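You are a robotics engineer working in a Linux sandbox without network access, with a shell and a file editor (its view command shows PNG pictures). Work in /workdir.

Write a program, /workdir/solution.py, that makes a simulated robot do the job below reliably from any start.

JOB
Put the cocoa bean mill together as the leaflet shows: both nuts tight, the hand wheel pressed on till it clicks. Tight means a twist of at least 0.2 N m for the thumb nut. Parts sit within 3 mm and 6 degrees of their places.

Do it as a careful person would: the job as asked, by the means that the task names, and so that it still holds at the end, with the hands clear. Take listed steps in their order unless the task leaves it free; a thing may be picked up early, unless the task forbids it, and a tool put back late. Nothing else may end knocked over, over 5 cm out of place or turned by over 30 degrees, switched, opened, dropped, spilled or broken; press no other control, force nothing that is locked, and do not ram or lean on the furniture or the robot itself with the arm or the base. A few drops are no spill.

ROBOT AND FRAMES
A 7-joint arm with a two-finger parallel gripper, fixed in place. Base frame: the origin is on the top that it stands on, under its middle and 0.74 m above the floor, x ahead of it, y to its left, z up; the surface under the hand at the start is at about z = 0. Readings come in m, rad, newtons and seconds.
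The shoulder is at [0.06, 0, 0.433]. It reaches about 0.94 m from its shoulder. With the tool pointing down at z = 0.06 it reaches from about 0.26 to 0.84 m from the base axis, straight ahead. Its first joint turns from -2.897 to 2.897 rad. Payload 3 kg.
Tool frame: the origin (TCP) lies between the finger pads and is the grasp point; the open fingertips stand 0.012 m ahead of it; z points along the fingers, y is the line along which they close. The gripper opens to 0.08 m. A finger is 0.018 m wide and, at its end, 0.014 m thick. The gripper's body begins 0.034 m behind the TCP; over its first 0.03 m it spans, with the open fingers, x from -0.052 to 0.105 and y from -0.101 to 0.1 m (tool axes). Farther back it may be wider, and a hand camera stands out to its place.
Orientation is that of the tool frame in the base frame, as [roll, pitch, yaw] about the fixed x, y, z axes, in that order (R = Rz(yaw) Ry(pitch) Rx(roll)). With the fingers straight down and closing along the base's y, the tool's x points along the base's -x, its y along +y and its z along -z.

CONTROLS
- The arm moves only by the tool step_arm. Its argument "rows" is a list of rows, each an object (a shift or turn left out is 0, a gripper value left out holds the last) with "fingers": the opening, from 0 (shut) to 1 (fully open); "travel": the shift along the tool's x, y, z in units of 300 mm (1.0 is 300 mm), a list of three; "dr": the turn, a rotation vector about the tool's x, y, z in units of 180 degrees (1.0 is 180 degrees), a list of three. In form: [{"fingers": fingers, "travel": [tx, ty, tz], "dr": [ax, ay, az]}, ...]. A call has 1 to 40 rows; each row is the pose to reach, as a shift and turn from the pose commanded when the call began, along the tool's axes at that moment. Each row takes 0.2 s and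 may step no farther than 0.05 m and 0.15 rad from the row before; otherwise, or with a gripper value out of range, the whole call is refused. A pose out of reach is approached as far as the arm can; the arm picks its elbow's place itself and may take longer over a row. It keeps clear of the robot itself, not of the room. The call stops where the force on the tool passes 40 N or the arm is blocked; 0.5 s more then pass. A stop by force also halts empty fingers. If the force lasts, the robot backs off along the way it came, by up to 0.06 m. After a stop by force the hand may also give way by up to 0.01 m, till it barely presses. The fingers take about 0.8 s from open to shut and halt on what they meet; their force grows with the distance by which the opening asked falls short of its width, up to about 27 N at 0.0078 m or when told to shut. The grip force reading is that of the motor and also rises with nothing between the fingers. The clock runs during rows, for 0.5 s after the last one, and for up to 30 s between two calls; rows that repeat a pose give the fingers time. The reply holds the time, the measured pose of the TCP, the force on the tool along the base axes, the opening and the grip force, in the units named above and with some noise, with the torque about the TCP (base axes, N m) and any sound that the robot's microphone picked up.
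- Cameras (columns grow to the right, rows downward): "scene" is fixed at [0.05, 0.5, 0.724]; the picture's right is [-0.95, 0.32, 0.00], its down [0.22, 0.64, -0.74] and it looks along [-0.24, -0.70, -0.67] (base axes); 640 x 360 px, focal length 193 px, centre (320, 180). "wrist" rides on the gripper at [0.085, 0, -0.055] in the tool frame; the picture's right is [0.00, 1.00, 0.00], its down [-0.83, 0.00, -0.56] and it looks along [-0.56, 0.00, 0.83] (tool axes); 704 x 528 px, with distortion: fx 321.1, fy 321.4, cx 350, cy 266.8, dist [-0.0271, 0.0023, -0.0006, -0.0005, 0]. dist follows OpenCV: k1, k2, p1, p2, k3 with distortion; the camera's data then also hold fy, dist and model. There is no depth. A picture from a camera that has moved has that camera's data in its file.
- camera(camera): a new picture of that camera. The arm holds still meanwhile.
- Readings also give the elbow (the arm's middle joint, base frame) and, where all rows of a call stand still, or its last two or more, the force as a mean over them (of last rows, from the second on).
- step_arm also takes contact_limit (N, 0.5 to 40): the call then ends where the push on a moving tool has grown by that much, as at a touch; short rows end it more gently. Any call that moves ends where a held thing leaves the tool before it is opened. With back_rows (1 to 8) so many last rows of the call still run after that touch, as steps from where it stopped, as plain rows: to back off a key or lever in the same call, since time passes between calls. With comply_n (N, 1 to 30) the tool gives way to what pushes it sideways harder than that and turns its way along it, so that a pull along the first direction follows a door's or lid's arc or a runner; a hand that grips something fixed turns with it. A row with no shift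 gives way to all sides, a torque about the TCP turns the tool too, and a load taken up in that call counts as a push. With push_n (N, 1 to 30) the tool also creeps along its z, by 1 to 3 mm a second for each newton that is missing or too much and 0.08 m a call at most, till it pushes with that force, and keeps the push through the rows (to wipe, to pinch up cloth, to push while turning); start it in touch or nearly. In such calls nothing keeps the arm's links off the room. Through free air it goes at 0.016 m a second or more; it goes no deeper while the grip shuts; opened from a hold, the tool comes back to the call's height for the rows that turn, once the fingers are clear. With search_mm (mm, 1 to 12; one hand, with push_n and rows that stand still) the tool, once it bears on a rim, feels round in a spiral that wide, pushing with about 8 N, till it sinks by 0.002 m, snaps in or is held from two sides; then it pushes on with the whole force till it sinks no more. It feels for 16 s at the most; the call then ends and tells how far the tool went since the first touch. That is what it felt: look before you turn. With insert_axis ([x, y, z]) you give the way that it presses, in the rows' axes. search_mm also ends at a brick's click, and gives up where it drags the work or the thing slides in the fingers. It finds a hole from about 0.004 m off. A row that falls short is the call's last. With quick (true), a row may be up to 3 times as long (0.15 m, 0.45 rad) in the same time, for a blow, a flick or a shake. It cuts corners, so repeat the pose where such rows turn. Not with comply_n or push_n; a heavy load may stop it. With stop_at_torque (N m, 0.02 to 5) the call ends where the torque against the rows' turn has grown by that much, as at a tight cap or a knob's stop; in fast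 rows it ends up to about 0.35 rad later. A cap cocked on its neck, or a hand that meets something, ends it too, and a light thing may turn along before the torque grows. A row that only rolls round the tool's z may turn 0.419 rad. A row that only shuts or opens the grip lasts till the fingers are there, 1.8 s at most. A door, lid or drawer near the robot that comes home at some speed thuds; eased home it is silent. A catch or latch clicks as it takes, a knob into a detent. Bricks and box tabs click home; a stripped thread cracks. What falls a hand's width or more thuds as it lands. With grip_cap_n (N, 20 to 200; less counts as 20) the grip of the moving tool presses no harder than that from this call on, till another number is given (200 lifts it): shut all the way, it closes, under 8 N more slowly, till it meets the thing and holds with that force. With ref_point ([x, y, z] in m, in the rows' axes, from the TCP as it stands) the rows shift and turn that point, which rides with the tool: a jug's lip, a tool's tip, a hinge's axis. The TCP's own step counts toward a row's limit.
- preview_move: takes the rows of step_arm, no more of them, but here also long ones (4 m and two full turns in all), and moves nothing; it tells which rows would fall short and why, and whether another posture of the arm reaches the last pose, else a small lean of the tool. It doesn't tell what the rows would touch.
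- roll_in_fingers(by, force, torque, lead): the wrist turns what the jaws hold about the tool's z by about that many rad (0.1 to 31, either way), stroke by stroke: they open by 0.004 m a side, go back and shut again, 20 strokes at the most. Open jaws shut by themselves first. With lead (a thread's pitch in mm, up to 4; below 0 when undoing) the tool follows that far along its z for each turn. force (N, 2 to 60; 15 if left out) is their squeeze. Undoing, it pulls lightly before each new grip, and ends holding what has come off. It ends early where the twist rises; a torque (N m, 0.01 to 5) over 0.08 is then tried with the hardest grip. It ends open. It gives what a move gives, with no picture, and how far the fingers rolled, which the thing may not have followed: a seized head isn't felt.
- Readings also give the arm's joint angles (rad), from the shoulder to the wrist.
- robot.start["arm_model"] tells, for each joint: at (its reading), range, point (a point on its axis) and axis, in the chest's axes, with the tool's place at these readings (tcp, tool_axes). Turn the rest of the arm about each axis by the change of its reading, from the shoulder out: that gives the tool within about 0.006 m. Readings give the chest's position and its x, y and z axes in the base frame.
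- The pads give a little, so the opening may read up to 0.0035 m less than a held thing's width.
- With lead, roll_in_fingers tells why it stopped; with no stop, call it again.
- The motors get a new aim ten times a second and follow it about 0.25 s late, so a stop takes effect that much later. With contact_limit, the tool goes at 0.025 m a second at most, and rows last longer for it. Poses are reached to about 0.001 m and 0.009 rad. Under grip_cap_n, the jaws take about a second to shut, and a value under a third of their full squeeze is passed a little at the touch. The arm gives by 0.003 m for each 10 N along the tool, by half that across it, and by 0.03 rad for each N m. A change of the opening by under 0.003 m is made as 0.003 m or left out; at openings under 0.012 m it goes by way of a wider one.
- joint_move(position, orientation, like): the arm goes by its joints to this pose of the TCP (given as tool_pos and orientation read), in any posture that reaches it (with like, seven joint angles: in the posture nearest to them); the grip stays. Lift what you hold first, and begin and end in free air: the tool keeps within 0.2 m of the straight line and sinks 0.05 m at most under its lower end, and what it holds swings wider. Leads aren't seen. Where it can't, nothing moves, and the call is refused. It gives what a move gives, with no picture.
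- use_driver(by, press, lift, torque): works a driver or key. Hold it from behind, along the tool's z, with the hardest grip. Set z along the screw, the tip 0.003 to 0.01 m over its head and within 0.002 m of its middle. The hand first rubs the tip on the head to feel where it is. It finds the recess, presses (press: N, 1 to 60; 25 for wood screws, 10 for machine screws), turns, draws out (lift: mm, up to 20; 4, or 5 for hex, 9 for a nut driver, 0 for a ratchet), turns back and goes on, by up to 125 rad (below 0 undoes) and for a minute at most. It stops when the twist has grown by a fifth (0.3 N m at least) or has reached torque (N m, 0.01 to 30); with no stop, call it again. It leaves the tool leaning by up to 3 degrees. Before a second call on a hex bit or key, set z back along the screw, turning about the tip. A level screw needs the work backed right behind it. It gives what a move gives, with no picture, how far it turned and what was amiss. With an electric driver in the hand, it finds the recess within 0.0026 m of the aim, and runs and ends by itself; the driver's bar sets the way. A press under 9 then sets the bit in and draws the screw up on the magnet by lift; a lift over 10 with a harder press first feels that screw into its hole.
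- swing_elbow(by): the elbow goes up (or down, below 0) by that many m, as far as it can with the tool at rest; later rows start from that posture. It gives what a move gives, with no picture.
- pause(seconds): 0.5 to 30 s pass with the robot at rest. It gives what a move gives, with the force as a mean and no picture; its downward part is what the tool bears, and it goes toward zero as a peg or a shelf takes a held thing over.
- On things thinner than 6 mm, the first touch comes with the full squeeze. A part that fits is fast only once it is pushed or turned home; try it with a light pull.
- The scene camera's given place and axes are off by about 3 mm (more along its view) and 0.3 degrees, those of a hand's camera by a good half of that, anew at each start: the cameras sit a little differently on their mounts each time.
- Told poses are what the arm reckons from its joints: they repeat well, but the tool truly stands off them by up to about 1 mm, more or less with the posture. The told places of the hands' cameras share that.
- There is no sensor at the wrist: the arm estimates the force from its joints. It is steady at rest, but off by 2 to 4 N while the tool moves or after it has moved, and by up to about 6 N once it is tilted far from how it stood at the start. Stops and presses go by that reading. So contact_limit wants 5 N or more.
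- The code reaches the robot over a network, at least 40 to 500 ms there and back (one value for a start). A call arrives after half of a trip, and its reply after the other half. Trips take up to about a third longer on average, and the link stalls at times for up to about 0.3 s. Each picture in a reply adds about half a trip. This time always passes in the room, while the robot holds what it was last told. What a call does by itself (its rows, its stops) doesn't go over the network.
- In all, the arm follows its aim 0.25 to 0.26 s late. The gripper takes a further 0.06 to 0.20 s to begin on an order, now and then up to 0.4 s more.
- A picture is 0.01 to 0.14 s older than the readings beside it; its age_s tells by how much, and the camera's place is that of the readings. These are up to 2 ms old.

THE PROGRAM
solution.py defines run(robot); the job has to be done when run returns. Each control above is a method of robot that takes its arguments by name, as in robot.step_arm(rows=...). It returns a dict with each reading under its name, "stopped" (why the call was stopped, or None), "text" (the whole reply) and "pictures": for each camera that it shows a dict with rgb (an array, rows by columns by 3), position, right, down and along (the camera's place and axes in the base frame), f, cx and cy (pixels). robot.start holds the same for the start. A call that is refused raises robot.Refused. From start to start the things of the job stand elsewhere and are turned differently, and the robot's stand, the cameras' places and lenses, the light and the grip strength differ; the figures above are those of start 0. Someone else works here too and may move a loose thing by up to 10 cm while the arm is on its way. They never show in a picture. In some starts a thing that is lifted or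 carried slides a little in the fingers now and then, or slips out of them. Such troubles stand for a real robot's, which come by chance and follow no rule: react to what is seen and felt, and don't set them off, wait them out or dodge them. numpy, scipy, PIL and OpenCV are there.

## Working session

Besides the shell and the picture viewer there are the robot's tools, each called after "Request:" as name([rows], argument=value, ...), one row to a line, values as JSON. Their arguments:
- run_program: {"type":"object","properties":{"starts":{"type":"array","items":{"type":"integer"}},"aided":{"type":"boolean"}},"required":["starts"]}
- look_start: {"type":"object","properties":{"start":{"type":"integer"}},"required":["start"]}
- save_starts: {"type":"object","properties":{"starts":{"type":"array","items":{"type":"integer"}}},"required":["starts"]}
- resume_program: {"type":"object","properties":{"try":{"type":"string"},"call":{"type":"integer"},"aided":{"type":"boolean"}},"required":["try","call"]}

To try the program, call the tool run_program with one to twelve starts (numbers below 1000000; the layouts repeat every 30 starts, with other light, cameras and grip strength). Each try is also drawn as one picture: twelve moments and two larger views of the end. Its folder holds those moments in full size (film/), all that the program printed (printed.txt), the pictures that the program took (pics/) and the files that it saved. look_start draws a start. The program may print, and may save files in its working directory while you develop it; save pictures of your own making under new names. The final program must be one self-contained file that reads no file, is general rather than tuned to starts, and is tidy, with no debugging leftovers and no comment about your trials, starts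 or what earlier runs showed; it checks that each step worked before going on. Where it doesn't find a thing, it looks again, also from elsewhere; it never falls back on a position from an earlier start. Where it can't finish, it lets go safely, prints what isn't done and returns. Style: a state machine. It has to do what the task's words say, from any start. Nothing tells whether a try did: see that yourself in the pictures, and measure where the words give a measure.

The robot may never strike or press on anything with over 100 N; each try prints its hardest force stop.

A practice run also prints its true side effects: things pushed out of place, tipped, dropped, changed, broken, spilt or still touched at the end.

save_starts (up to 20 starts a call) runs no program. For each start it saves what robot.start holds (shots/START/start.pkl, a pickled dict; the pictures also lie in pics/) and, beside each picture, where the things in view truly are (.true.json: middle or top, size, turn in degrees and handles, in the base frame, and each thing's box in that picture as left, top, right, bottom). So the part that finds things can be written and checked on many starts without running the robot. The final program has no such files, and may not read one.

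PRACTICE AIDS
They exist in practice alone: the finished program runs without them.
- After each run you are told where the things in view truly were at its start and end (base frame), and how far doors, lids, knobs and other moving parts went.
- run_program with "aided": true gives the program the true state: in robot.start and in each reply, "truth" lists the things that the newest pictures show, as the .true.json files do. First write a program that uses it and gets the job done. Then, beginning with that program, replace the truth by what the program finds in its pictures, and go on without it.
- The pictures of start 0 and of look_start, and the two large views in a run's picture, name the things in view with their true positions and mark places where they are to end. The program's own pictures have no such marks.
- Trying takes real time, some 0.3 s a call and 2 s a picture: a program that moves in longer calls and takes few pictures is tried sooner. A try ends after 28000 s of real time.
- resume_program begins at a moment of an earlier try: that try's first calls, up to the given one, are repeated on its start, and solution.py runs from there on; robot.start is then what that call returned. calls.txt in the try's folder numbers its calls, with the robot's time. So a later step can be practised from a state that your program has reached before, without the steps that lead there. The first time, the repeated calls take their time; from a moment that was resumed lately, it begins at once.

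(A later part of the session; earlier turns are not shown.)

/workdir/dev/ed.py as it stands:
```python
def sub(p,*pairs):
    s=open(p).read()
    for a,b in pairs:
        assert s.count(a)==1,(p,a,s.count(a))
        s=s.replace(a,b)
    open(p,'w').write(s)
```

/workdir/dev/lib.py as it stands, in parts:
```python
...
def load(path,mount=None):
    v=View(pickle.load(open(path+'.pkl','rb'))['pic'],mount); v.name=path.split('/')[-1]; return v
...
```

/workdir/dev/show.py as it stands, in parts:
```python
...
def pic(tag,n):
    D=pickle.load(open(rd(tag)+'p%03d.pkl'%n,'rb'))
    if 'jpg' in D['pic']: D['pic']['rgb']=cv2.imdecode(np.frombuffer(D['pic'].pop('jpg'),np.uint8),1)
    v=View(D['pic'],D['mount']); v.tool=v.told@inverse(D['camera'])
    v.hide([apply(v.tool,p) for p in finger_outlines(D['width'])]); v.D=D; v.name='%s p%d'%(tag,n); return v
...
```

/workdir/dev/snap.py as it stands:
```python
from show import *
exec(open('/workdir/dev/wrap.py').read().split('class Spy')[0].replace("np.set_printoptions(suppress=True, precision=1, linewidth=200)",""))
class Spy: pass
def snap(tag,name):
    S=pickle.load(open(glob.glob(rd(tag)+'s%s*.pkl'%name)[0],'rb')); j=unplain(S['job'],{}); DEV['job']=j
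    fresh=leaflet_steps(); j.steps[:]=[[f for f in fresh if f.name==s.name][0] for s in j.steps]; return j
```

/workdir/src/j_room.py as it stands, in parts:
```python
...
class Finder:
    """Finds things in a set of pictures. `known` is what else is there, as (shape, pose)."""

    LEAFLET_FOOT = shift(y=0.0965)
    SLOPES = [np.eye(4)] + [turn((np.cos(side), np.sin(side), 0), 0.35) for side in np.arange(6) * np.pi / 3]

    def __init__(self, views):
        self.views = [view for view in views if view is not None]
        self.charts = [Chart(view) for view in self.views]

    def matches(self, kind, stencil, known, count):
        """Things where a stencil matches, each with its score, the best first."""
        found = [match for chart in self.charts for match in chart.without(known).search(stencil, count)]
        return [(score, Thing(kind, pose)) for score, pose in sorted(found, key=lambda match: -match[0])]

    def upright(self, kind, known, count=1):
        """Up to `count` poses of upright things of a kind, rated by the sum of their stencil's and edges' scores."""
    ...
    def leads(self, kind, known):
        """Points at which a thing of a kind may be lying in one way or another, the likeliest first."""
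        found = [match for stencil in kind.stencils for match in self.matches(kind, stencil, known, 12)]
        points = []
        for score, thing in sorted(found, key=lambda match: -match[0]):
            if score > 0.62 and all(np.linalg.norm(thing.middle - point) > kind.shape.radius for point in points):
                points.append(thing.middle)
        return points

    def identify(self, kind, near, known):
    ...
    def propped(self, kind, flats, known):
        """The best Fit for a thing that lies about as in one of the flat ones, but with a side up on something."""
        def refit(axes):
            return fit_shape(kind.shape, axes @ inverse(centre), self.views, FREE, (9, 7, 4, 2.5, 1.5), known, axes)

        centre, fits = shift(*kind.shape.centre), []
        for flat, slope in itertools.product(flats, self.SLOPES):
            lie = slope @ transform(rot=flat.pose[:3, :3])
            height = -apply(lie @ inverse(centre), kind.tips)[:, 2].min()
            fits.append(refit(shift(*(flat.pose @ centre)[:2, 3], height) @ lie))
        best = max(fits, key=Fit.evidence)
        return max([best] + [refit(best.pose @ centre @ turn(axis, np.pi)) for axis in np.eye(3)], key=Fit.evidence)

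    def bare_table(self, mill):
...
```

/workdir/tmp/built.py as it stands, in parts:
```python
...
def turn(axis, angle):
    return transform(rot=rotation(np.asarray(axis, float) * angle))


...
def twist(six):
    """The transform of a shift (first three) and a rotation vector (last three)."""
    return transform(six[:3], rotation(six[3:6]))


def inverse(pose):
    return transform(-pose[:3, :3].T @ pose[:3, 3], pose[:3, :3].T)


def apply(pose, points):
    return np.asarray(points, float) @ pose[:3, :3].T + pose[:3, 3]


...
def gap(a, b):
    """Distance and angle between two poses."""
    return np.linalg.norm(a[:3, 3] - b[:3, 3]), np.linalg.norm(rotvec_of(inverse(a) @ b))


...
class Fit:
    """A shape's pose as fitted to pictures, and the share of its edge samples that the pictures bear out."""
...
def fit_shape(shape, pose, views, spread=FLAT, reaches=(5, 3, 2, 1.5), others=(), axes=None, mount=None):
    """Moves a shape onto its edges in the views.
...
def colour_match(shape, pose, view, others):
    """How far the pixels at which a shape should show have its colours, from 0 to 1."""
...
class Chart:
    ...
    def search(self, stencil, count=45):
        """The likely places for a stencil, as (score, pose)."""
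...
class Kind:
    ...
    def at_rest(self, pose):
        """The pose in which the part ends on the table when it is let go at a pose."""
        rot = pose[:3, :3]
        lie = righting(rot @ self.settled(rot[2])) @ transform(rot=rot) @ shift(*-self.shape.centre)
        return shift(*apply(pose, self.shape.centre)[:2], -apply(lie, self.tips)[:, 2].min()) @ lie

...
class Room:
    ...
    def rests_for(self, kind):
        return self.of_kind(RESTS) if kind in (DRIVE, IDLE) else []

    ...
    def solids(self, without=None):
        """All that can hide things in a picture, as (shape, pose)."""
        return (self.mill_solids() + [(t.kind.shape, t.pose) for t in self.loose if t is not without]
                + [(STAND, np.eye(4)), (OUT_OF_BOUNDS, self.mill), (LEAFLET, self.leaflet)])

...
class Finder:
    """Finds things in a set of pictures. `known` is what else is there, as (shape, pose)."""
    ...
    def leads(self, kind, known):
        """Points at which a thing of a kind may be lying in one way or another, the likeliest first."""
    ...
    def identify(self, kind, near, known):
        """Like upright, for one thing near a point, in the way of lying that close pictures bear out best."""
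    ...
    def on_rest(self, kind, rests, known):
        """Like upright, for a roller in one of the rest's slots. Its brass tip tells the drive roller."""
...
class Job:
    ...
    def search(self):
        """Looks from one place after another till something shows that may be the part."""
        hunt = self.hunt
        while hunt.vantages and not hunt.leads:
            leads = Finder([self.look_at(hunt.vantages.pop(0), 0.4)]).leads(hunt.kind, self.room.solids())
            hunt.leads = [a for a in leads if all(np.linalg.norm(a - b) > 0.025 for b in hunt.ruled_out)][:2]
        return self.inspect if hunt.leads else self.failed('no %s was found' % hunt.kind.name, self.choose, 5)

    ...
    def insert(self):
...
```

```bash
cd /workdir && cat dev/ident.py; cat dev/wrap.py; cat dev/qs3.py
```

```text
from show import *
import time
CASES=[('020_47','bearing block',19,(21,22,23),(-124,-110)),('020_47','clamp bar',46,(47,48,49),(-109,201)),('020_50','hand wheel',52,(54,55,56),(-90,-368)),
 ('020_36','clamp bar',35,(37,38,39),(-218,32)),('020_39','nib pan',73,(75,76,77),(-228,-297)),('020_38','bean hopper',61,(59,61,62),(124,-101)),('020_47','hand wheel',56,(56,58),(163,-67))]
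ims=[]
for tag,k,n,close,xy in CASES:
    v=pic(tag,n); R=room_of(v); K=KINDS[k]; M=R.mill
    near=apply(M,(xy[0]*MM,xy[1]*MM,0))
    R.loose=[t for t in R.loose if not (t.kind is K and (np.linalg.norm(t.middle[:2]-near[:2])<0.06 or v.D['thing'] and np.allclose(t.pose,v.D['thing'][1])))]
    t0=time.time(); F=Finder([v]); 
    found=sorted([m for st in K.stencils for m in F.matches(K,st,R.solids(),12)],key=lambda m:-m[0])
    L=F.leads(K,R.solids())
    print(tag,k,'stencils',len(K.stencils),'%.1fs'%(time.time()-t0),'top',[(round(s,2),np.round(apply(inverse(M),t.middle)[:2]*1000).astype(int).tolist()) for s,t in found[:7]],'leads',[np.round(apply(inverse(M),p)[:2]*1000).astype(int).tolist() for p in L])
    vs=[pic(tag,i) for i in close]; t0=time.time(); F=Finder(vs)
    P=F.identify(K,near+(0,0,K.shape.centre[2]),R.solids())
    if P is None: print('   NONE'); continue
    f=fit_shape(K.shape,P,vs,FLAT,(1.5,),R.solids())
    print('   %.1fs'%(time.time()-t0),'score %.2f'%f.score,'up',np.round(P[2,:3],2),np.round(apply(inverse(M),apply(P,K.shape.centre))*1000))
    ims+= [overlay(x,[(K.shape,P)],size=250,pad=20) for x in (vs+vs)[:3]]
grid(ims,6)


# ======================= development wrapper =======================
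import pickle, time, traceback, io, base64, zlib
np.set_printoptions(suppress=True, precision=1, linewidth=200)
DEV = dict(n=0, calls=0, job=None, pic=None, truth=None, clock=0, inner=0, t0=time.time())
OPTS = globals().get('OPTS', {})
ALL_KINDS = [v for v in list(globals().values()) if isinstance(v, Kind)]
def rel(T):
    job = DEV['job']; M = job.room.mill if job.room.mill is not None else np.eye(4)
    P = inverse(M) @ T
    return '%s' % (P[:3, 3] * 1000)
def plain(o, memo):
    """job state as plain data"""
    if isinstance(o, Kind): return ('K', o.name)
    if isinstance(o, (View, Spy)): return ('V', None)
    if isinstance(o, np.ndarray): return ('A', o.tolist())
    if isinstance(o, np.generic): return ('V', o.item())
    if isinstance(o, (list, tuple)): return ('L', [plain(x, memo) for x in o])
    if isinstance(o, dict): return ('D', {k: plain(x, memo) for k, x in o.items()})
    if hasattr(o, '__dict__'):
        if id(o) in memo: return ('R', id(o))
        memo[id(o)] = 1
        return ('O', id(o), type(o).__name__, {k: plain(v, memo) for k, v in o.__dict__.items()})
    return ('V', o)
def unplain(d, memo):
    t = d[0]
    if t == 'K': return [k for k in ALL_KINDS if k.name == d[1]][0]
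    if t == 'V': return d[1]
    if t == 'A': return np.array(d[1])
    if t == 'L': return [unplain(x, memo) for x in d[1]]
    if t == 'D': return {k: unplain(x, memo) for k, x in d[1].items()}
    if t == 'R': return memo[d[1]]
    o = memo[d[1]] = object.__new__(globals()[d[2]])
    for k, v in d[3].items(): o.__dict__[k] = unplain(v, memo)
    return o
class Spy:
    def __init__(s, robot): s.r = robot; s.Refused = robot.Refused; s.start = robot.start
    def __getattr__(s, k):
        f = getattr(s.r, k)
        def g(**kw):
            DEV['calls'] += 1
            if time.time() - DEV['t0'] > OPTS.get('limit', 1900) or DEV['calls'] > 1100: raise KeyboardInterrupt('dev limit')
            try: r = f(**kw)
            except s.Refused as e:
                DEV['calls'] -= 1; print('   REFUSED', k, str(e)[:200]); raise
            if k == 'camera':
                DEV['n'] += 1; DEV['pic'] = dict(r['pictures']['wrist']); DEV['truth'] = r.get('truth')
                job = DEV['job']
                D = dict(DEV['pic']); D['jpg'] = cv2.imencode('.png', D.pop('rgb'))[1].tobytes()
                pickle.dump(dict(pic=D, truth=DEV['truth'], width=job.arm.width, mount=job.arm.mount, camera=job.arm.camera, mill=job.room.mill, held=job.held, q=job.arm.q, site=job.site,
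                                 loose=[(t.kind.name, t.pose) for t in job.room.loose], fitted=[(t.kind.name, t.pose) for t in job.room.fitted], leaflet=job.room.leaflet,
                                 thing=None if job.thing is None else (job.thing.kind.name, job.thing.pose)), open('p%03d.pkl' % DEV['n'], 'wb'))
            elif 'tool_pos' in r:
                DEV['clock'] = r['clock']
                T = transform(r['tool_pos'])
                extra = {a: (np.round(b, 3).tolist()) for a, b in kw.items() if a not in ('rows', 'position', 'orientation', 'like', 'seconds')}
                txt = ' | '.join(l for l in r['text'].split('\n') if not l.startswith(('clock', 'tool_pos', 'orientation', 'wrist_force', 'moment', 'grip_', 'joint angles', 'elbow', 'chest', 'mean force', 'joints allow', 'stops so far')) and l.strip())
                DEV['stops'] = ([l for l in r['text'].split('\n') if l.startswith('stops so far')] or [''])[0]; txt = txt.replace('the force on the tool changed by as much as was asked', 'TOUCH').split('; the commanded')[0] + (' ' + DEV['stops'] if 'passed its limit' in txt else '')
                if OPTS.get('verbose') or extra or txt:
                    print('   #%d %s %s -> %s F%s w%.1f %s' % (DEV['calls'], k, extra or '', rel(T), np.array(r['wrist_force']), r['grip_width'] * 1000, txt[:600]))
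                if OPTS.get('keys') and k != 'step_arm' and k != 'joint_move' and k != 'pause': print({a: b for a, b in r.items() if a not in ('text', 'pictures', 'truth')})
            return r
        return g
def logged(f, seek):
    def g(shape, pose, *a, **kw):
        DEV['inner'] += 1
        try: fit = f(shape, pose, *a, **kw)
        finally: DEV['inner'] -= 1
        who = traceback.extract_stack(limit=2)[0].name
        if not DEV['inner'] and who not in ('upright', 'on_rest', 'identify', '<listcomp>') and DEV['job'] is not None:
            name = [k.name for k in ALL_KINDS if k.shape is shape][0]
            pickle.dump((DEV['n'], name, fit.pose, who), open('fits.pkl', 'ab'))
            d = inverse(DEV['job'].arm.pose) if who == 'see_held' else inverse(DEV['job'].room.mill)
            a_, b_ = d @ pose, d @ fit.pose
            print('   p%03d %s %.2f n%d at %s moved %s rot %s' % (DEV['n'], who, fit.score, fit.samples, b_[:3, 3] * 1000, (b_[:3, 3] - a_[:3, 3]) * 1000, np.degrees(rotvec_of(b_ @ inverse(a_)))))
        return fit
    return g
fit_shape, search_shape = logged(fit_shape, 0), logged(search_shape, 1)
def run(robot):
    if OPTS.get('snap'):
        snap = pickle.loads(zlib.decompress(base64.b64decode(OPTS['snap'])))
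        job = DEV['job'] = unplain(snap['job'], {}); job.arm.robot = Spy(robot); DEV['calls'] = snap['calls']; DEV['n'] = snap['n']
        fresh = leaflet_steps()
        if OPTS.get('renote'): job.arm.held_width = None; job.arm.note(robot.start)
        for k, v in OPTS.get('defaults', {}).items(): job.__dict__.setdefault(k, v)
        job.steps[:] = [[f for f in fresh if f.name == s.name][0] for s in job.steps]
        state = getattr(job, OPTS.get('state') or snap['state'])
    else:
        job = DEV['job'] = Job(Spy(robot)); state = job.find_mill
    t0 = DEV['t0'] = time.time()
    import sys
    out, log = sys.stdout, open('log.txt', 'w')
    notes = []
    sys.stdout = log
    try:
        while state is not None:
            line = '[%s] %s t=%.0f #%d real %.0f %s' % (state.__name__, job.steps[0].name if job.steps else '', DEV['clock'], DEV['calls'], time.time() - t0, job.trouble)
            print(line, flush=True)
            if job.trouble: notes.append(line)
            pickle.dump(dict(job=plain(job, {}), calls=DEV['calls'], n=DEV['n'], state=state.__name__), open('s%03d_%s.pkl' % (DEV['calls'], state.__name__), 'wb'))
            job.trouble = job.trouble if state.__name__ == 'give_up' else ''
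            if time.time() - t0 > OPTS.get('limit', 1900): break
            if OPTS.get('until') and job.steps and OPTS['until'] in (job.steps[0].name, state.__name__): break
            was = state.__name__
            state = job.advance(state)
            if was in ('insert', 'press_on') and job.held is not None: print('   depth left %.1f' % (job.depth_left() / MM))
            if was == 'choose' and state is not None and state.__name__ == 'approach':
                p = job.plan; print('   plan %s at %s tilt %.0f w%.0f o%.0f lean %.0f cost %.1f -> %s %s lean %.0f cost %.1f' % (p.thing.kind.name, rel(p.thing.pose), np.degrees(p.thing.kind.tilt(p.thing.pose[2, :3])), p.width / MM, p.opening / MM, np.degrees(leaning(p.take.work)), p.take.cost, 'mill' if p.to_mill else 'PARK', rel(p.put.work), np.degrees(leaning(p.put.work)), p.put.cost))
            if was == 'inspect' and state.__name__ == 'choose':
                t = job.room.loose[-1]; print('   found %s at %s up %s' % (t.kind.name, rel(transform(t.middle)), np.round(t.pose[2, :3], 2).tolist())); pickle.dump((DEV['n'], t.kind.name, t.pose, 'inspect'), open('fits.pkl', 'ab'))
            if was == 'search': print('   leads', [rel(transform(p)) for p in job.hunt.leads])
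            if was == 'survey': print('   loose', [(t.kind.name, rel(t.pose)) for t in job.room.loose])
    except (Exception, KeyboardInterrupt):
        notes.append(traceback.format_exc()[-1200:]); print(traceback.format_exc())
    finally:
        sys.stdout = out; log.close()
    print('\n'.join(notes[-12:] + [line]))
from snap import *
import re
np.set_printoptions(precision=2)
first=True
for d in sorted(glob.glob('/workdir/runs/'+sys.argv[1]+'_*/')):
    if not os.path.exists(d+'log.txt'): continue
    a,b=d.split('/')[-2].split('_start'); tag=a+'_'+b
    log=open(d+'log.txt').read()
    for m in re.finditer(r'\[tighten\][^\n]*#(\d+) real[^\n]*\n((?:   [^\n]*\n)*)\[(\w+)\][^\n]*#(\d+)',log):
        try: j0=snap(tag,'%03d_tighten'%int(m.group(1))); q0=j0.arm.q; j1=snap(tag,'%03d_%s'%(int(m.group(4)),m.group(3)))
        except Exception as e: continue
        if first: print(j0.arm.kinematics.low,j0.arm.kinematics.high); first=False
        print(tag,' '.join('%5.2f'%x for x in q0),'|',' '.join('%5.2f'%x for x in j1.arm.q),' '.join('%.0f/%s'%(float(a),b) for a,b in re.findall(r'rolled: ([-\d.]+) \| strokes: (\d+)',m.group(2))))
```

```bash
cd /workdir && export OMP_NUM_THREADS=1 OPENBLAS_NUM_THREADS=1; cp -r src old/src_040; cat > dev/ident2.py <<'E'
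from snap import *
import re, time
def cases(runs):
    for r in runs:
        for d in sorted(glob.glob('/workdir/runs/'+r+'*/')):
            if not os.path.exists(d+'log.txt'): continue
            a,b=d.split('/')[-2].split('_start'); tag=a+'_'+b
            for f in sorted(glob.glob(d+'s*_inspect.pkl')):
                S=pickle.load(open(f,'rb')); yield tag,f.split('/')[-1][1:-4],S
if __name__=='__main__':
  for tag,name,S in cases(sys.argv[1:]):
    try:
        j=snap(tag,name); K=j.hunt.kind; R=j.room; M=inverse(R.mill); lead=j.hunt.leads[0]
        point=np.array(lead if len(lead)==3 else lead[1])
        vs=[pic(tag,S['n']+i) for i in (1,2,3)]
    except Exception as e: print(tag,name,'ERR',e); continue
    T=[np.array(t['centre']) for v in vs for t in (v.D['truth'] or []) if K.name in t['name'] and 'centre' in t]
    T=[c for c in T if all(np.linalg.norm(c-t.middle)>0.02 for t in R.loose+R.fitted if t.kind is K)]
    near=min([np.linalg.norm(c-point) for c in T]+[9])
    t0=time.time(); F=Finder(vs); P=F.on_rest(K,R.rests_for(K),R.solids()) or F.identify(K,point,R.solids()); dt=time.time()-t0
    if P:
        f=fit_shape(K.shape,P[0],vs,(1e-5,)*6,(1.5,),R.solids()); c=apply(P[0],(K.shape.low+K.shape.high)/2)
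        err=min([np.linalg.norm(c-t) for t in T]+[9])
        cm=np.mean([colour_match(K.shape,P[0],v,R.solids()) for v in vs])
        print('%s %s %-13s true %4.0f | %s score %.2f col %.2f err %.0f tilt %.0f %.1fs'%(tag,name,K.name,near*1e3,'ok   ' if err<0.008 else 'WRONG',f.score,cm,err*1e3,np.degrees(gap(P[0],K.at_rest(P[0]))[1]),dt),flush=True)
    else: print('%s %s %-13s true %4.0f | %s %.1fs'%(tag,name,K.name,near*1e3,'MISS' if near<K.shape.radius+0.02 else 'none',dt),flush=True)
E
cd dev; (python3 ident2.py 025 027 029 > ../tmp/i_old_a.txt 2>&1 &) ; sleep 3; time python3 ident2.py 030 035 040 > ../tmp/i_old_b.txt 2>&1; sleep 20; cat ../tmp/i_old_a.txt ../tmp/i_old_b.txt
```

```text
025_100 271_inspect thumb nut     true    1 | ok    score 0.92 col 0.70 err 1 tilt 0 0.9s
025_83 059_inspect bearing block true    1 | ok    score 0.81 col 0.94 err 1 tilt 0 1.6s
025_83 093_inspect bearing block true    1 | ok    score 0.76 col 0.93 err 0 tilt 0 1.7s
025_83 195_inspect clamp bar     true    1 | ok    score 0.74 col 0.71 err 0 tilt 0 0.9s
025_83 254_inspect clamp bar     true    1 | ok    score 0.79 col 0.72 err 0 tilt 0 0.9s
025_83 400_inspect bean hopper   true   17 | ok    score 0.53 col 0.80 err 1 tilt 0 7.1s
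025_83 428_inspect bean hopper   true   17 | ok    score 0.55 col 0.80 err 1 tilt 0 6.9s
025_83 454_inspect bean hopper   true   17 | ok    score 0.45 col 0.81 err 1 tilt 0 6.7s
025_83 522_inspect nib pan       true   10 | ok    score 0.60 col 0.90 err 0 tilt 0 4.8s
025_85 076_inspect bearing block true    2 | ok    score 0.75 col 0.91 err 1 tilt 0 1.6s
025_86 065_inspect bearing block true    2 | ok    score 0.83 col 0.92 err 1 tilt 0 1.6s
025_87 066_inspect bearing block true    1 | ok    score 0.74 col 0.91 err 0 tilt 0 1.6s
025_88 274_inspect thumb nut     true    1 | ok    score 0.60 col 0.75 err 1 tilt 0 1.8s
025_88 334_inspect thumb nut     true    1 | ok    score 0.81 col 0.75 err 1 tilt 0 0.8s
025_90 194_inspect clamp bar     true    0 | ok    score 0.83 col 0.77 err 0 tilt 0 0.9s
025_92 188_inspect clamp bar     true    1 | ok    score 0.83 col 0.75 err 1 tilt 0 0.9s
025_93 035_inspect bearing block true    1 | ok    score 0.77 col 0.93 err 1 tilt 0 1.6s
027_101 343_inspect bean hopper   true   17 | ok    score 0.66 col 0.81 err 1 tilt 0 3.1s
027_101 363_inspect bean hopper   true   17 | ok    score 0.62 col 0.81 err 1 tilt 0 3.2s
027_103 240_inspect thumb nut     true    1 | ok    score 0.91 col 0.70 err 1 tilt 0 0.9s
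027_113 039_inspect bearing block true    1 | ok    score 0.85 col 0.93 err 0 tilt 0 1.7s
027_113 057_inspect bearing block true    1 | ok    score 0.79 col 0.93 err 1 tilt 0 1.6s
027_113 117_inspect bearing block true    1 | ok    score 0.82 col 0.94 err 1 tilt 0 1.6s
027_113 247_inspect clamp bar     true    1 | ok    score 0.91 col 0.72 err 0 tilt 0 0.9s
027_115 075_inspect bearing block true    1 | ok    score 0.81 col 0.93 err 1 tilt 0 1.5s
027_117 074_inspect bearing block true    1 | ok    score 0.69 col 0.94 err 1 tilt 0 1.6s
027_119 068_inspect bearing block true    1 | ok    score 0.67 col 0.90 err 0 tilt 0 1.7s
027_119 362_inspect nib pan       true    8 | ok    score 0.69 col 0.90 err 1 tilt 0 5.0s
027_120 326_inspect bean hopper   true   17 | ok    score 0.66 col 0.79 err 1 tilt 0 3.2s
027_122 187_inspect clamp bar     true    1 | ok    score 0.87 col 0.77 err 0 tilt 0 0.9s
027_122 267_inspect thumb nut     true    1 | ok    score 0.93 col 0.76 err 1 tilt 0 0.9s
029_123 086_inspect bearing block true    1 | ok    score 0.69 col 0.92 err 1 tilt 0 1.7s
029_123 329_inspect bean hopper   true   17 | ok    score 0.58 col 0.72 err 0 tilt 0 6.9s
029_125 226_inspect thumb nut     true    1 | ok    score 0.66 col 0.65 err 2 tilt 0 0.8s
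029_125 292_inspect thumb nut     true    1 | ok    score 0.83 col 0.74 err 2 tilt 1 1.9s
029_126 064_inspect bearing block true    1 | ok    score 0.77 col 0.93 err 1 tilt 0 1.7s
029_127 066_inspect bearing block true    1 | ok    score 0.61 col 0.93 err 1 tilt 0 3.0s
029_127 091_inspect bearing block true    1 | ok    score 0.65 col 0.91 err 1 tilt 0 1.6s
029_127 117_inspect bearing block true    1 | ok    score 0.56 col 0.90 err 1 tilt 0 3.1s
029_127 151_inspect bearing block true    1 | ok    score 0.69 col 0.91 err 1 tilt 0 1.6s
029_127 259_inspect clamp bar     true    2 | ok    score 0.75 col 0.76 err 1 tilt 0 0.9s
029_127 502_inspect nib pan       true    8 | ok    score 0.63 col 0.89 err 1 tilt 0 4.8s
029_129 194_inspect clamp bar     true    1 | ok    score 0.80 col 0.75 err 0 tilt 0 0.9s
029_130 323_inspect thumb nut     true    1 | ok    score 0.72 col 0.66 err 1 tilt 0 0.8s
029_133 074_inspect bearing block true    1 | ok    score 0.74 col 0.93 err 0 tilt 0 1.6s
029_133 100_inspect bearing block true    1 | ok    score 0.72 col 0.93 err 0 tilt 0 1.6s
029_133 153_inspect bearing block true    1 | ok    score 0.85 col 0.93 err 1 tilt 0 1.5s
029_134 073_inspect bearing block true    2 | ok    score 0.71 col 0.95 err 1 tilt 0 1.6s
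030_133 228_inspect thumb nut     true    1 | ok    score 0.93 col 0.81 err 1 tilt 0 0.9s
030_133 257_inspect thumb nut     true    1 | ok    score 0.91 col 0.81 err 1 tilt 0 0.8s
030_135 074_inspect bearing block true    2 | ok    score 0.80 col 0.91 err 0 tilt 0 1.7s
030_135 288_inspect thumb nut     true    2 | ok    score 0.91 col 0.72 err 1 tilt 0 0.8s
030_137 244_inspect thumb nut     true    1 | ok    score 0.93 col 0.76 err 1 tilt 0 0.8s
030_139 085_inspect bearing block true    1 | ok    score 0.74 col 0.93 err 1 tilt 0 1.7s
030_139 131_inspect bearing block true    2 | ok    score 0.81 col 0.92 err 0 tilt 0 1.7s
030_140 247_inspect thumb nut     true    2 | ok    score 0.90 col 0.77 err 1 tilt 0 0.8s
030_143 086_inspect bearing block true    1 | ok    score 0.67 col 0.91 err 0 tilt 0 1.6s
030_145 088_inspect bearing block true    2 | ok    score 0.63 col 0.87 err 1 tilt 0 1.6s
030_145 168_inspect bearing block true    2 | ok    score 0.80 col 0.94 err 1 tilt 0 1.6s
035_143 086_inspect bearing block true    1 | ok    score 0.63 col 0.91 err 1 tilt 0 1.6s
035_143 348_inspect bean hopper   true   17 | ok    score 0.58 col 0.80 err 1 tilt 0 6.7s
035_146 364_inspect nib pan       true    9 | ok    score 0.72 col 0.92 err 0 tilt 0 4.8s
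035_147 062_inspect bearing block true    4 | ok    score 0.72 col 0.94 err 2 tilt 0 1.6s
035_147 074_inspect bearing block true    2 | ok    score 0.72 col 0.96 err 2 tilt 0 1.5s
035_147 086_inspect bearing block true    2 | ok    score 0.72 col 0.95 err 2 tilt 0 1.5s
035_147 098_inspect bearing block true    3 | ok    score 0.73 col 0.94 err 2 tilt 0 1.6s
035_147 110_inspect bearing block true    3 | ok    score 0.72 col 0.96 err 1 tilt 0 1.5s
035_150 192_inspect clamp bar     true    1 | ok    score 0.85 col 0.76 err 0 tilt 0 0.9s
035_152 195_inspect clamp bar     true    0 | ok    score 0.93 col 0.73 err 1 tilt 0 0.8s
035_152 245_inspect thumb nut     true    1 | ok    score 0.91 col 0.73 err 1 tilt 0 0.8s
035_154 096_inspect bearing block true    1 | ok    score 0.66 col 0.89 err 1 tilt 0 1.6s
035_154 325_inspect thumb nut     true    1 | ok    score 0.86 col 0.72 err 1 tilt 0 0.8s
035_155 282_inspect thumb nut     true    2 | ok    score 0.71 col 0.67 err 4 tilt 0 2.0s
035_155 308_inspect thumb nut     true    2 | ok    score 0.53 col 0.71 err 1 tilt 0 2.0s
035_155 363_inspect thumb nut     true    3 | ok    score 0.76 col 0.69 err 2 tilt 0 0.8s
035_155 476_inspect bean hopper   true   17 | ok    score 0.61 col 0.79 err 2 tilt 0 3.2s
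035_156 264_inspect thumb nut     true    1 | ok    score 0.93 col 0.63 err 1 tilt 0 0.8s
040_102 180_inspect clamp bar     true    0 | ok    score 0.88 col 0.75 err 1 tilt 0 0.9s
040_157 052_inspect bearing block true    1 | ok    score 0.52 col 0.93 err 1 tilt 0 3.2s
040_157 122_inspect bearing block true    1 | ok    score 0.60 col 0.90 err 2 tilt 0 3.3s
040_157 158_inspect bearing block true    2 | ok    score 0.54 col 0.92 err 1 tilt 0 3.3s
040_157 383_inspect thumb nut     true    1 | ok    score 0.87 col 0.78 err 2 tilt 1 2.0s
040_157 506_inspect nib pan       true   12 | ok    score 0.54 col 0.90 err 2 tilt 0 8.0s
040_157 550_inspect nib pan       true   10 | ok    score 0.51 col 0.92 err 1 tilt 0 7.8s
040_159 040_inspect bearing block true    1 | ok    score 0.60 col 0.96 err 0 tilt 0 3.2s
040_159 061_inspect bearing block true    1 | ok    score 0.80 col 0.97 err 1 tilt 0 1.6s
040_159 123_inspect bearing block true    1 | ok    score 0.77 col 0.95 err 0 tilt 0 1.6s
040_159 304_inspect thumb nut     true    1 | ok    score 0.94 col 0.58 err 1 tilt 0 0.8s
040_160 121_inspect drive roller  true  104 | none 2.3s
040_160 187_inspect drive roller  true  104 | none 2.5s
040_160 251_inspect drive roller  true  104 | none 2.3s
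040_162 148_inspect clamp bar     true    0 | ok    score 0.79 col 0.77 err 0 tilt 0 0.9s
040_162 180_inspect clamp bar     true 9000 | WRONG score 0.83 col 0.78 err 9000 tilt 0 0.9s
040_163 246_inspect thumb nut     true    2 | ok    score 0.92 col 0.74 err 3 tilt 1 1.8s
040_164 075_inspect bearing block true    2 | ok    score 0.74 col 0.96 err 1 tilt 0 1.6s
040_165 075_inspect bearing block true    2 | ok    score 0.82 col 0.92 err 1 tilt 0 1.7s
040_166 341_inspect bean hopper   true   17 | ok    score 0.66 col 0.80 err 2 tilt 0 6.6s
040_167 249_inspect thumb nut     true    2 | ok    score 0.90 col 0.77 err 1 tilt 0 0.8s
040_167 314_inspect hand wheel    true    6 | ok    score 0.71 col 0.99 err 1 tilt 0 1.5s
real	2m3.857s
user	2m2.153s
sys	0m0.286s
```

```bash
cd /workdir && cat > dev/slips.py <<'E'
import glob,re,sys
n=0
for f in sorted(sum([glob.glob('/workdir/runs/%s_*/log.txt'%r) for r in sys.argv[1:]],[])):
    L=open(f).read().split('\n'); n+=1
    st=[i for i,l in enumerate(L) if l.startswith('[')]
    for k,i in enumerate(st):
        if L[i].startswith('[lost]'):
            prev=L[st[k-1]].split(' t=')[0]; pos=re.search(r'-> (\[[^\]]*\])',L[i-1])
            nxt=[L[j].split(']')[0][1:] for j in st[k+1:k+6]]
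            fnd=[l for l in L[i:st[min(k+6,len(st)-1)]] if l.startswith('   found')]
            print(f.split('/')[-2].replace('start',''),prev,pos and pos.group(1),' '.join(nxt[:3]),fnd[0].split(' at ')[1] if fnd else '')
print(n)
E
python3 dev/slips.py 021 022 025 027 029 030 035 040
```

```text
021_64 [carry] hand wheel [-179.6 -219.7   52.3] mislay search inspect [-179.4 -219.9   21.2] up [0.0, 0.0, 1.0]
021_65 [carry] right clamp bar [-141.9 -201.3   78.1] mislay search inspect [-154.6 -235.1    6. ] up [0.0, 0.0, 1.0]
021_68 [carry] left bearing block [-187.9   23.7   47.9] mislay search inspect [-187.7   22.6    8. ] up [0.0, 0.0, 1.0]
022_72 [carry] bean hopper [346.8   9.3 164.4] mislay search inspect [363.4  64.2  71.6] up [0.0, 0.0, 1.0]
022_75 [carry] right bearing block [-138.7 -284.4   46.4] mislay search inspect [-138.5 -283.8    8. ] up [0.0, 0.0, 1.0]
022_76 [carry] right thumb nut [-182.  -135.5   57.7] mislay search inspect [-237.   -91.4    8.8] up [0.0, 0.0, 1.0]
022_76 [carry] hand wheel [147.2  27.7 115.5] mislay search inspect [209.7 -47.2   7.8] up [0.0, 0.0, -1.0]
022_77 [carry] left bearing block [136.3 -84.8  48.1] mislay search inspect [105.6 -93.8   8. ] up [1.0, 0.0, 0.0]
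022_81 [carry] bean hopper [ 48.  -88.5 246.4] mislay search inspect 
025_83 [carry] left clamp bar [ -90.3 -125.    45.8] mislay search inspect [ -97.9 -123.7    8. ] up [1.0, 0.0, 0.0]
025_83 [carry] nib pan [220.   46.9 209.4] mislay search inspect [231.6  67.3  15. ] up [0.0, 0.0, 1.0]
025_88 [carry] right thumb nut [-179.6  100.9  231.1] mislay search inspect [-184.9   93.9    6.2] up [0.0, 0.0, -1.0]
027_113 [carry] left bearing block [-145.4  125.6   48.2] mislay search inspect [-285.8  202.2    8. ] up [0.0, 0.0, 1.0]
027_113 [carry] right clamp bar [-243.8 -218.5   45.8] mislay search inspect [-242.4 -213.1    6. ] up [0.0, 0.0, 1.0]
027_119 [carry] right bearing block [110.   84.4  47.9] mislay search inspect [79.7 88.4  8. ] up [0.0, 0.0, 1.0]
029_123 [carry] right bearing block [-420.4  140.6   47.8] mislay search inspect [-418.3  139.6    8. ] up [0.0, 0.0, 1.0]
029_127 [carry] right bearing block [-123.2 -144.1  138.2] mislay search inspect [-110.2 -132.3    8. ] up [1.0, 0.0, 0.0]
029_127 [carry] right bearing block [-109.3 -131.6   46.8] mislay search inspect [-110.9 -136.2    8. ] up [1.0, 0.0, 0.0]
029_127 [carry] right bearing block [-109.1 -134.8  137.6] mislay search inspect [-102.1 -132.     8. ] up [1.0, 0.0, 0.0]
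029_127 [carry] nib pan [135.8 128.4  53.1] mislay search inspect [ 92.7 139.8  15. ] up [0.0, 0.0, 1.0]
029_129 [carry] right clamp bar [  1.5 146.7 104.8] mislay search inspect [  5.7 150.6   6. ] up [0.0, 0.0, 1.0]
029_133 [carry] right bearing block [-337.3   82.8   77.9] mislay search inspect [-354.1   94.6    8. ] up [1.0, 0.0, 0.0]
030_133 [carry] right thumb nut [203.7 -71.5 102.2] mislay search inspect [212.5 -88.8   8.8] up [0.0, 0.0, 1.0]
030_139 [carry] right bearing block [-155.9  -83.7   46. ] mislay search inspect [-156.7  -83.9    8. ] up [0.0, 0.0, 1.0]
030_139 [carry] right bearing block [ -18.8 -299.1   45.1] mislay search inspect [ -19.  -299.5    8. ] up [0.0, 0.0, 1.0]
035_154 [set_down] right bearing block [100.4 139.1  40.6] mislay search inspect [100.7 136.7   8. ] up [0.0, 0.0, 1.0]
035_155 [carry] right thumb nut [-151.  -175.7  172.4] mislay search inspect [ -35.7 -230.6    5.5] up [-0.0, 0.01, 1.0]
035_155 [carry] right thumb nut [-118.5 -247.7   58.3] mislay search inspect [ -85.8 -239.8    6.2] up [0.0, 0.0, -1.0]
035_155 [carry] bean hopper [200.2 140.  134.2] mislay search inspect [200.7 141.7  70.9] up [0.0, 0.0, 1.0]
040_157 [carry] left bearing block [-102.4  -31.1  159.7] mislay search inspect [-120.9  -39.4    8. ] up [1.0, 0.0, 0.0]
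040_157 [carry] nib pan [139.5 132.1 151.7] mislay search inspect [110.3 134.9  15. ] up [0.0, 0.0, 1.0]
040_157 [carry] nib pan [ 158.  -192.8  139.9] mislay search inspect [ 145.6 -171.3   15. ] up [0.0, 0.0, 1.0]
040_159 [carry] left bearing block [-144.4  -35.6  119.3] mislay search inspect [-89.3 -76.    8. ] up [1.0, 0.0, 0.0]
040_159 [carry] left thumb nut [-126.3  116.8   86.6] mislay search inspect [-126.6  116.9    8.8] up [0.0, 0.0, 1.0]
040_160 [carry] drive roller [-245.6   92.6  197.5] mislay survey choose 
040_162 [carry] left clamp bar [ 31.  -92.7 129. ] mislay search inspect [  38.3 -103.     6. ] up [0.0, 0.0, 1.0]
040_167 [carry] hand wheel [78.9 86.4 51.6] mislay search inspect [77.5 87.2 21.2] up [0.0, 0.0, 1.0]
96
```

```bash
cd /workdir && export OMP_NUM_THREADS=1 OPENBLAS_NUM_THREADS=1; python3 - <<'E'
import sys; sys.path.insert(0,'/workdir/dev')
from ed import sub
sub('src/j_room.py',
('''for side in np.arange(6) * np.pi / 3]

''','''for side in np.arange(6) * np.pi / 3]
    NUDGES = ([turn(axis, np.pi) for axis in np.eye(3)]
              + [twist(move) for move in np.random.default_rng(0).normal(0, [0.003] * 3 + [0.08] * 3, (30, 6))])

'''),
('''        """Points at which a thing of a kind may be lying in one way or another, the likeliest first."""
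        found = [match for stencil in kind.stencils for match in self.matches(kind, stencil, known, 12)]
        points = []
        for score, thing in sorted(found, key=lambda match: -match[0]):
            if score > 0.62 and all(np.linalg.norm(thing.middle - point) > kind.shape.radius for point in points):
                points.append(thing.middle)
        return points
''','''        """Points at which a thing of a kind may be lying in one way or another, as (score, point)."""
        return [(score, thing.middle) for stencil in kind.stencils
                for score, thing in self.matches(kind, stencil, known, 12)]
'''),
('''        return max([best] + [refit(best.pose @ centre @ turn(axis, np.pi)) for axis in np.eye(3)], key=Fit.evidence)
''','''        for nudge in self.NUDGES:
            best = max(best, refit(best.pose @ centre @ nudge), key=Fit.evidence)
        return best
'''))
E
cat > dev/leads2.py <<'E'
from snap import *
import re
for r in sys.argv[1:]:
  for d in sorted(glob.glob('/workdir/runs/'+r+'*/')):
    if not os.path.exists(d+'log.txt'): continue
    a,b=d.split('/')[-2].split('_start'); tag=a+'_'+b
    for f in sorted(glob.glob(d+'s*_search.pkl')):
        S=pickle.load(open(f,'rb')); name=f.split('/')[-1][1:-4]
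        try: j=snap(tag,name); v=pic(tag,S['n']+1)
        except Exception: continue
        K=j.hunt.kind; R=j.room; M=inverse(R.mill)
        L=sorted(Finder([v]).leads(K,R.solids()),key=lambda m:-m[0]); out=[]
        for s,p in L:
            if s>0.45 and all(np.linalg.norm(p-q)>max(0.025,K.shape.radius) for _,q in out): out.append((s,p))
        print(tag,name,K.name,' '.join('%.2f(%d,%d)'%(s,*(apply(M,p)[:2]*1e3)) for s,p in out),flush=True)
E
cd dev; (python3 leads2.py 027 029 030 > ../tmp/l_a.txt 2>&1 &); sleep 3; python3 leads2.py 035 040; python3 ident2.py 040_start160; cat ../tmp/l_a.txt
```

```text
035_143 083_search bearing block 0.95(-92,-303) 0.60(-85,-275) 0.58(-99,-329)
035_143 344_search bean hopper 0.78(207,-137)
035_146 361_search nib pan 1.04(244,38)
035_147 059_search bearing block 0.89(-537,56) 0.69(-509,28)
035_147 071_search bearing block 0.94(-537,54) 0.63(-516,41)
035_147 083_search bearing block 0.93(-538,55) 0.52(-534,80) 0.51(-520,36)
035_147 095_search bearing block 0.92(-537,55) 0.60(-514,39)
035_147 107_search bearing block 0.93(-538,55) 0.61(-515,41)
035_150 189_search clamp bar 1.06(149,-179) 0.80(161,398) 0.80(320,398) 0.79(196,398) 0.79(236,399) 0.69(322,334) 0.69(174,338) 0.69(137,335) 0.68(277,334) 0.68(228,335) 0.62(118,372)
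035_152 192_search clamp bar 1.05(-181,-262)
035_152 242_search thumb nut 1.06(272,124)
035_154 093_search bearing block 0.97(100,136) 0.61(103,164) 0.58(100,106)
035_154 322_search thumb nut 1.05(-188,-63)
035_155 279_search thumb nut 1.04(-36,-229)
035_155 305_search thumb nut 1.09(-85,-239)
035_155 360_search thumb nut 1.02(-168,-175)
035_155 473_search bean hopper 0.74(199,140)
035_156 261_search thumb nut 1.02(-157,103)
040_102 177_search clamp bar 1.07(-179,-200)
040_157 049_search bearing block 1.04(-121,-39) 0.61(-113,-65) 0.57(-123,-7)
040_157 119_search bearing block 1.01(-456,197) 0.49(-432,208)
040_157 153_search bearing block 0.96(-433,137) 0.56(-445,109)
040_157 380_search thumb nut 1.07(147,-276)
040_157 503_search nib pan 1.05(110,135)
040_157 547_search nib pan 1.02(144,-170) 0.49(-324,293)
040_159 037_search bearing block 1.02(-89,-76) 0.75(-113,-64)
040_159 058_search bearing block 0.94(-70,-124) 0.85(-48,-110)
040_159 120_search bearing block 0.94(-185,-135) 0.56(-162,-115)
040_159 301_search thumb nut 1.02(-126,117)
040_160 121_search drive roller 
040_160 132_search drive roller 0.52(-240,36)
040_160 187_search drive roller 
040_160 196_search drive roller 0.53(-239,36)
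040_160 251_search drive roller 
040_160 260_search drive roller 0.52(-237,36)
040_162 145_search clamp bar 1.10(38,-102) 0.91(17,-106)
040_162 177_search clamp bar 1.09(-179,-220) 0.79(-156,-218)
040_163 243_search thumb nut 1.04(-186,-180)
040_164 072_search bearing block 0.90(-202,-263) 0.61(-178,-269) 0.58(-230,-263)
040_165 072_search bearing block 0.92(-165,-274) 0.56(-141,-253)
040_166 338_search bean hopper 0.88(28,-273)
040_167 246_search thumb nut 1.07(135,-278)
040_167 311_search hand wheel 1.08(77,88)
040_160 121_inspect drive roller  true  104 | none 4.1s
040_160 187_inspect drive roller  true  104 | ok    score 0.52 col 0.81 err 2 tilt 16 4.5s
040_160 251_inspect drive roller  true  104 | none 4.2s
027_101 340_search bean hopper 0.83(350,-151)
027_101 360_search bean hopper 0.84(351,-150)
027_103 237_search thumb nut 1.06(-180,-174) 0.59(261,326) 0.58(359,327) 0.58(288,326) 0.58(327,324)
027_113 036_search bearing block 0.93(-285,202) 0.80(-123,134) 0.69(-163,144) 0.66(-253,193)
027_113 054_search bearing block 0.92(-143,139) 0.56(-117,132) 0.55(-172,145)
027_113 114_search bearing block 0.92(-100,-301) 0.63(-83,-279)
027_113 244_search clamp bar 1.07(-242,-213) 0.62(214,249) 0.51(146,175) 0.49(173,203)
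027_115 072_search bearing block 0.98(119,-238) 0.62(89,-238) 0.61(148,-237)
027_117 071_search bearing block 0.92(-259,-197) 0.57(-290,-198) 0.55(-231,-196)
027_119 065_search bearing block 0.98(80,88) 0.64(51,91)
027_119 359_search nib pan 1.05(220,-21)
027_120 323_search bean hopper 0.73(411,-77)
027_122 184_search clamp bar 1.10(-180,-262) 0.85(-158,-270)
027_122 264_search thumb nut 1.07(148,-163)
029_123 083_search bearing block 0.93(-418,139) 0.58(-438,162) 0.55(-398,115)
029_123 326_search bean hopper 0.83(320,175)
029_125 223_search thumb nut 1.03(-158,-265)
029_125 289_search thumb nut 1.07(498,127)
029_126 061_search bearing block 0.94(-177,-128) 0.77(-150,-118)
029_127 063_search bearing block 1.04(-109,-132) 0.58(-111,-164) 0.53(-110,-102)
029_127 088_search bearing block 1.05(-110,-136) 0.58(-106,-162) 0.56(-113,-104)
029_127 114_search bearing block 1.05(-101,-132) 0.62(-121,-111)
029_127 148_search bearing block 0.93(135,-276) 0.59(157,-256) 0.54(115,-298)
029_127 256_search clamp bar 1.04(-83,128) 0.75(-82,105) 0.50(177,203)
029_127 499_search nib pan 1.07(94,138)
029_129 191_search clamp bar 1.09(5,151) 0.47(-260,176)
029_130 320_search thumb nut 1.03(-197,-120)
029_133 071_search bearing block 0.98(-369,104) 0.63(-342,103) 0.58(-400,104)
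029_133 097_search bearing block 1.06(-353,94)
029_133 150_search bearing block 0.92(-226,-236) 0.60(-214,-212) 0.56(-235,-264)
029_133 189_search drive roller 
029_133 244_search drive roller 
029_133 299_search drive roller 
029_134 070_search bearing block 0.92(-207,-259) 0.56(-177,-259) 0.55(-240,-261)
030_133 225_search thumb nut 1.07(212,-89)
030_133 253_search thumb nut 1.05(212,-88)
030_135 071_search bearing block 0.90(-137,-281) 0.58(-119,-260)
030_135 285_search thumb nut 1.03(-143,-276)
030_137 241_search thumb nut 1.08(135,-274)
030_139 082_search bearing block 0.91(-157,-83) 0.56(-145,-109)
030_139 128_search bearing block 0.94(-19,-298) 0.60(7,-288) 0.58(-44,-309)
030_140 244_search thumb nut 0.98(147,-54)
030_143 083_search bearing block 0.96(-91,-302) 0.62(-86,-275) 0.55(-100,-330)
030_145 085_search bearing block 1.05(40,146)
030_145 165_search bearing block 0.95(128,-244) 0.60(141,-219) 0.57(111,-268)
```

```bash
cd /workdir && export OMP_NUM_THREADS=1 OPENBLAS_NUM_THREADS=1; cat src/a_base.py | sed -n '1,140p'; grep -n "found\|^\[inspect" runs/02[34]_start81/log.txt | head
```

```text
"""Puts the cocoa bean mill together in the leaflet's order.

The hand's camera finds the frame, the leaflet and the loose parts by matching models of their shapes. For each step
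the program picks a grasp that the arm can reach both on the table and at the mill, measures the part in the fingers
against the frame, feels it into its seat, and looks whether it sits there. A part that has moved or fallen is looked
for, set upright if need be, and taken again. The state machine is the class Job, at the end of the file.
"""

import contextlib
import copy
import functools
import itertools

import cv2
import numpy as np
from scipy.ndimage import maximum_filter1d
from scipy.spatial import ConvexHull
from scipy.spatial.transform import Rotation

MM = 0.001
X_AXIS, Y_AXIS, Z_AXIS = np.eye(3)


# --------------------------------------------------------------------------
# Rigid transforms
# --------------------------------------------------------------------------

def unit(v):
    v = np.asarray(v, float)
    return v / (np.linalg.norm(v, axis=-1, keepdims=True) + 1e-12)


def rotation(rotvec):
    return cv2.Rodrigues(np.asarray(rotvec, float))[0]


def rotvec_of(matrix):
    return Rotation.from_matrix(matrix[:3, :3]).as_rotvec()


def transform(position=(0, 0, 0), rot=None):
    pose = np.eye(4)
    pose[:3, 3] = position
    if rot is not None:
        pose[:3, :3] = rot
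    return pose


def shift(x=0.0, y=0.0, z=0.0):
    return transform((x, y, z))


def turn(axis, angle):
    return transform(rot=rotation(np.asarray(axis, float) * angle))


def righting(up):
    """The least turn that makes a direction point up."""
    axis = np.cross(up, Z_AXIS)
    return turn(unit(axis) if np.linalg.norm(axis) > 1e-6 else X_AXIS, np.arccos(np.clip(up[2], -1, 1)))


def flat_pose(x, y, yaw, z=0.0):
    return shift(x, y, z) @ turn(Z_AXIS, yaw)


def twist(six):
    """The transform of a shift (first three) and a rotation vector (last three)."""
    return transform(six[:3], rotation(six[3:6]))


def inverse(pose):
    return transform(-pose[:3, :3].T @ pose[:3, 3], pose[:3, :3].T)


def apply(pose, points):
    return np.asarray(points, float) @ pose[:3, :3].T + pose[:3, 3]


def displaced(poses, shifts):
    """Many poses, each moved by its own shift."""
    moves = np.zeros(np.shape(shifts)[:-1] + (4, 4))
    moves[..., :3, 3] = shifts
    return poses + moves


def yaw_of(pose):
    return np.arctan2(pose[1, 0], pose[0, 0])


def place_of(pose):
    return pose[0, 3], pose[1, 3], yaw_of(pose)


def gap(a, b):
    """Distance and angle between two poses."""
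    return np.linalg.norm(a[:3, 3] - b[:3, 3]), np.linalg.norm(rotvec_of(inverse(a) @ b))


def blend(a, b, share):
    rot = a[:3, :3] @ rotation(rotvec_of(inverse(a) @ b) * share)
    return transform(a[:3, 3] + share * (b[:3, 3] - a[:3, 3]), rot)


runs/023_start81/log.txt:6:[inspect] bean hopper t=851 #335 real 4 
runs/023_start81/log.txt:13:   found bean hopper at [ 271.8 -122.8   36.3] up [0.0, 0.0, -1.0]
runs/023_start81/log.txt:46:[inspect] bean hopper t=909 #368 real 60 
runs/023_start81/log.txt:53:   found bean hopper at [ 144.5 -275.9   38.5] up [0.99, 0.0, -0.17]
runs/023_start81/log.txt:70:[inspect] bean hopper t=941 #387 real 88 
runs/023_start81/log.txt:77:   found bean hopper at [ 144.6 -275.8   38.5] up [0.99, 0.0, -0.17]
runs/023_start81/log.txt:93:[inspect] bean hopper t=973 #405 real 114 
runs/023_start81/log.txt:100:   found bean hopper at [ 144.5 -275.8   38.5] up [0.99, 0.0, -0.17]
runs/023_start81/log.txt:116:[inspect] bean hopper t=1006 #423 real 142 
runs/023_start81/log.txt:123:   found bean hopper at [ 144.8 -275.8   38.5] up [0.99, 0.0, -0.17]
```

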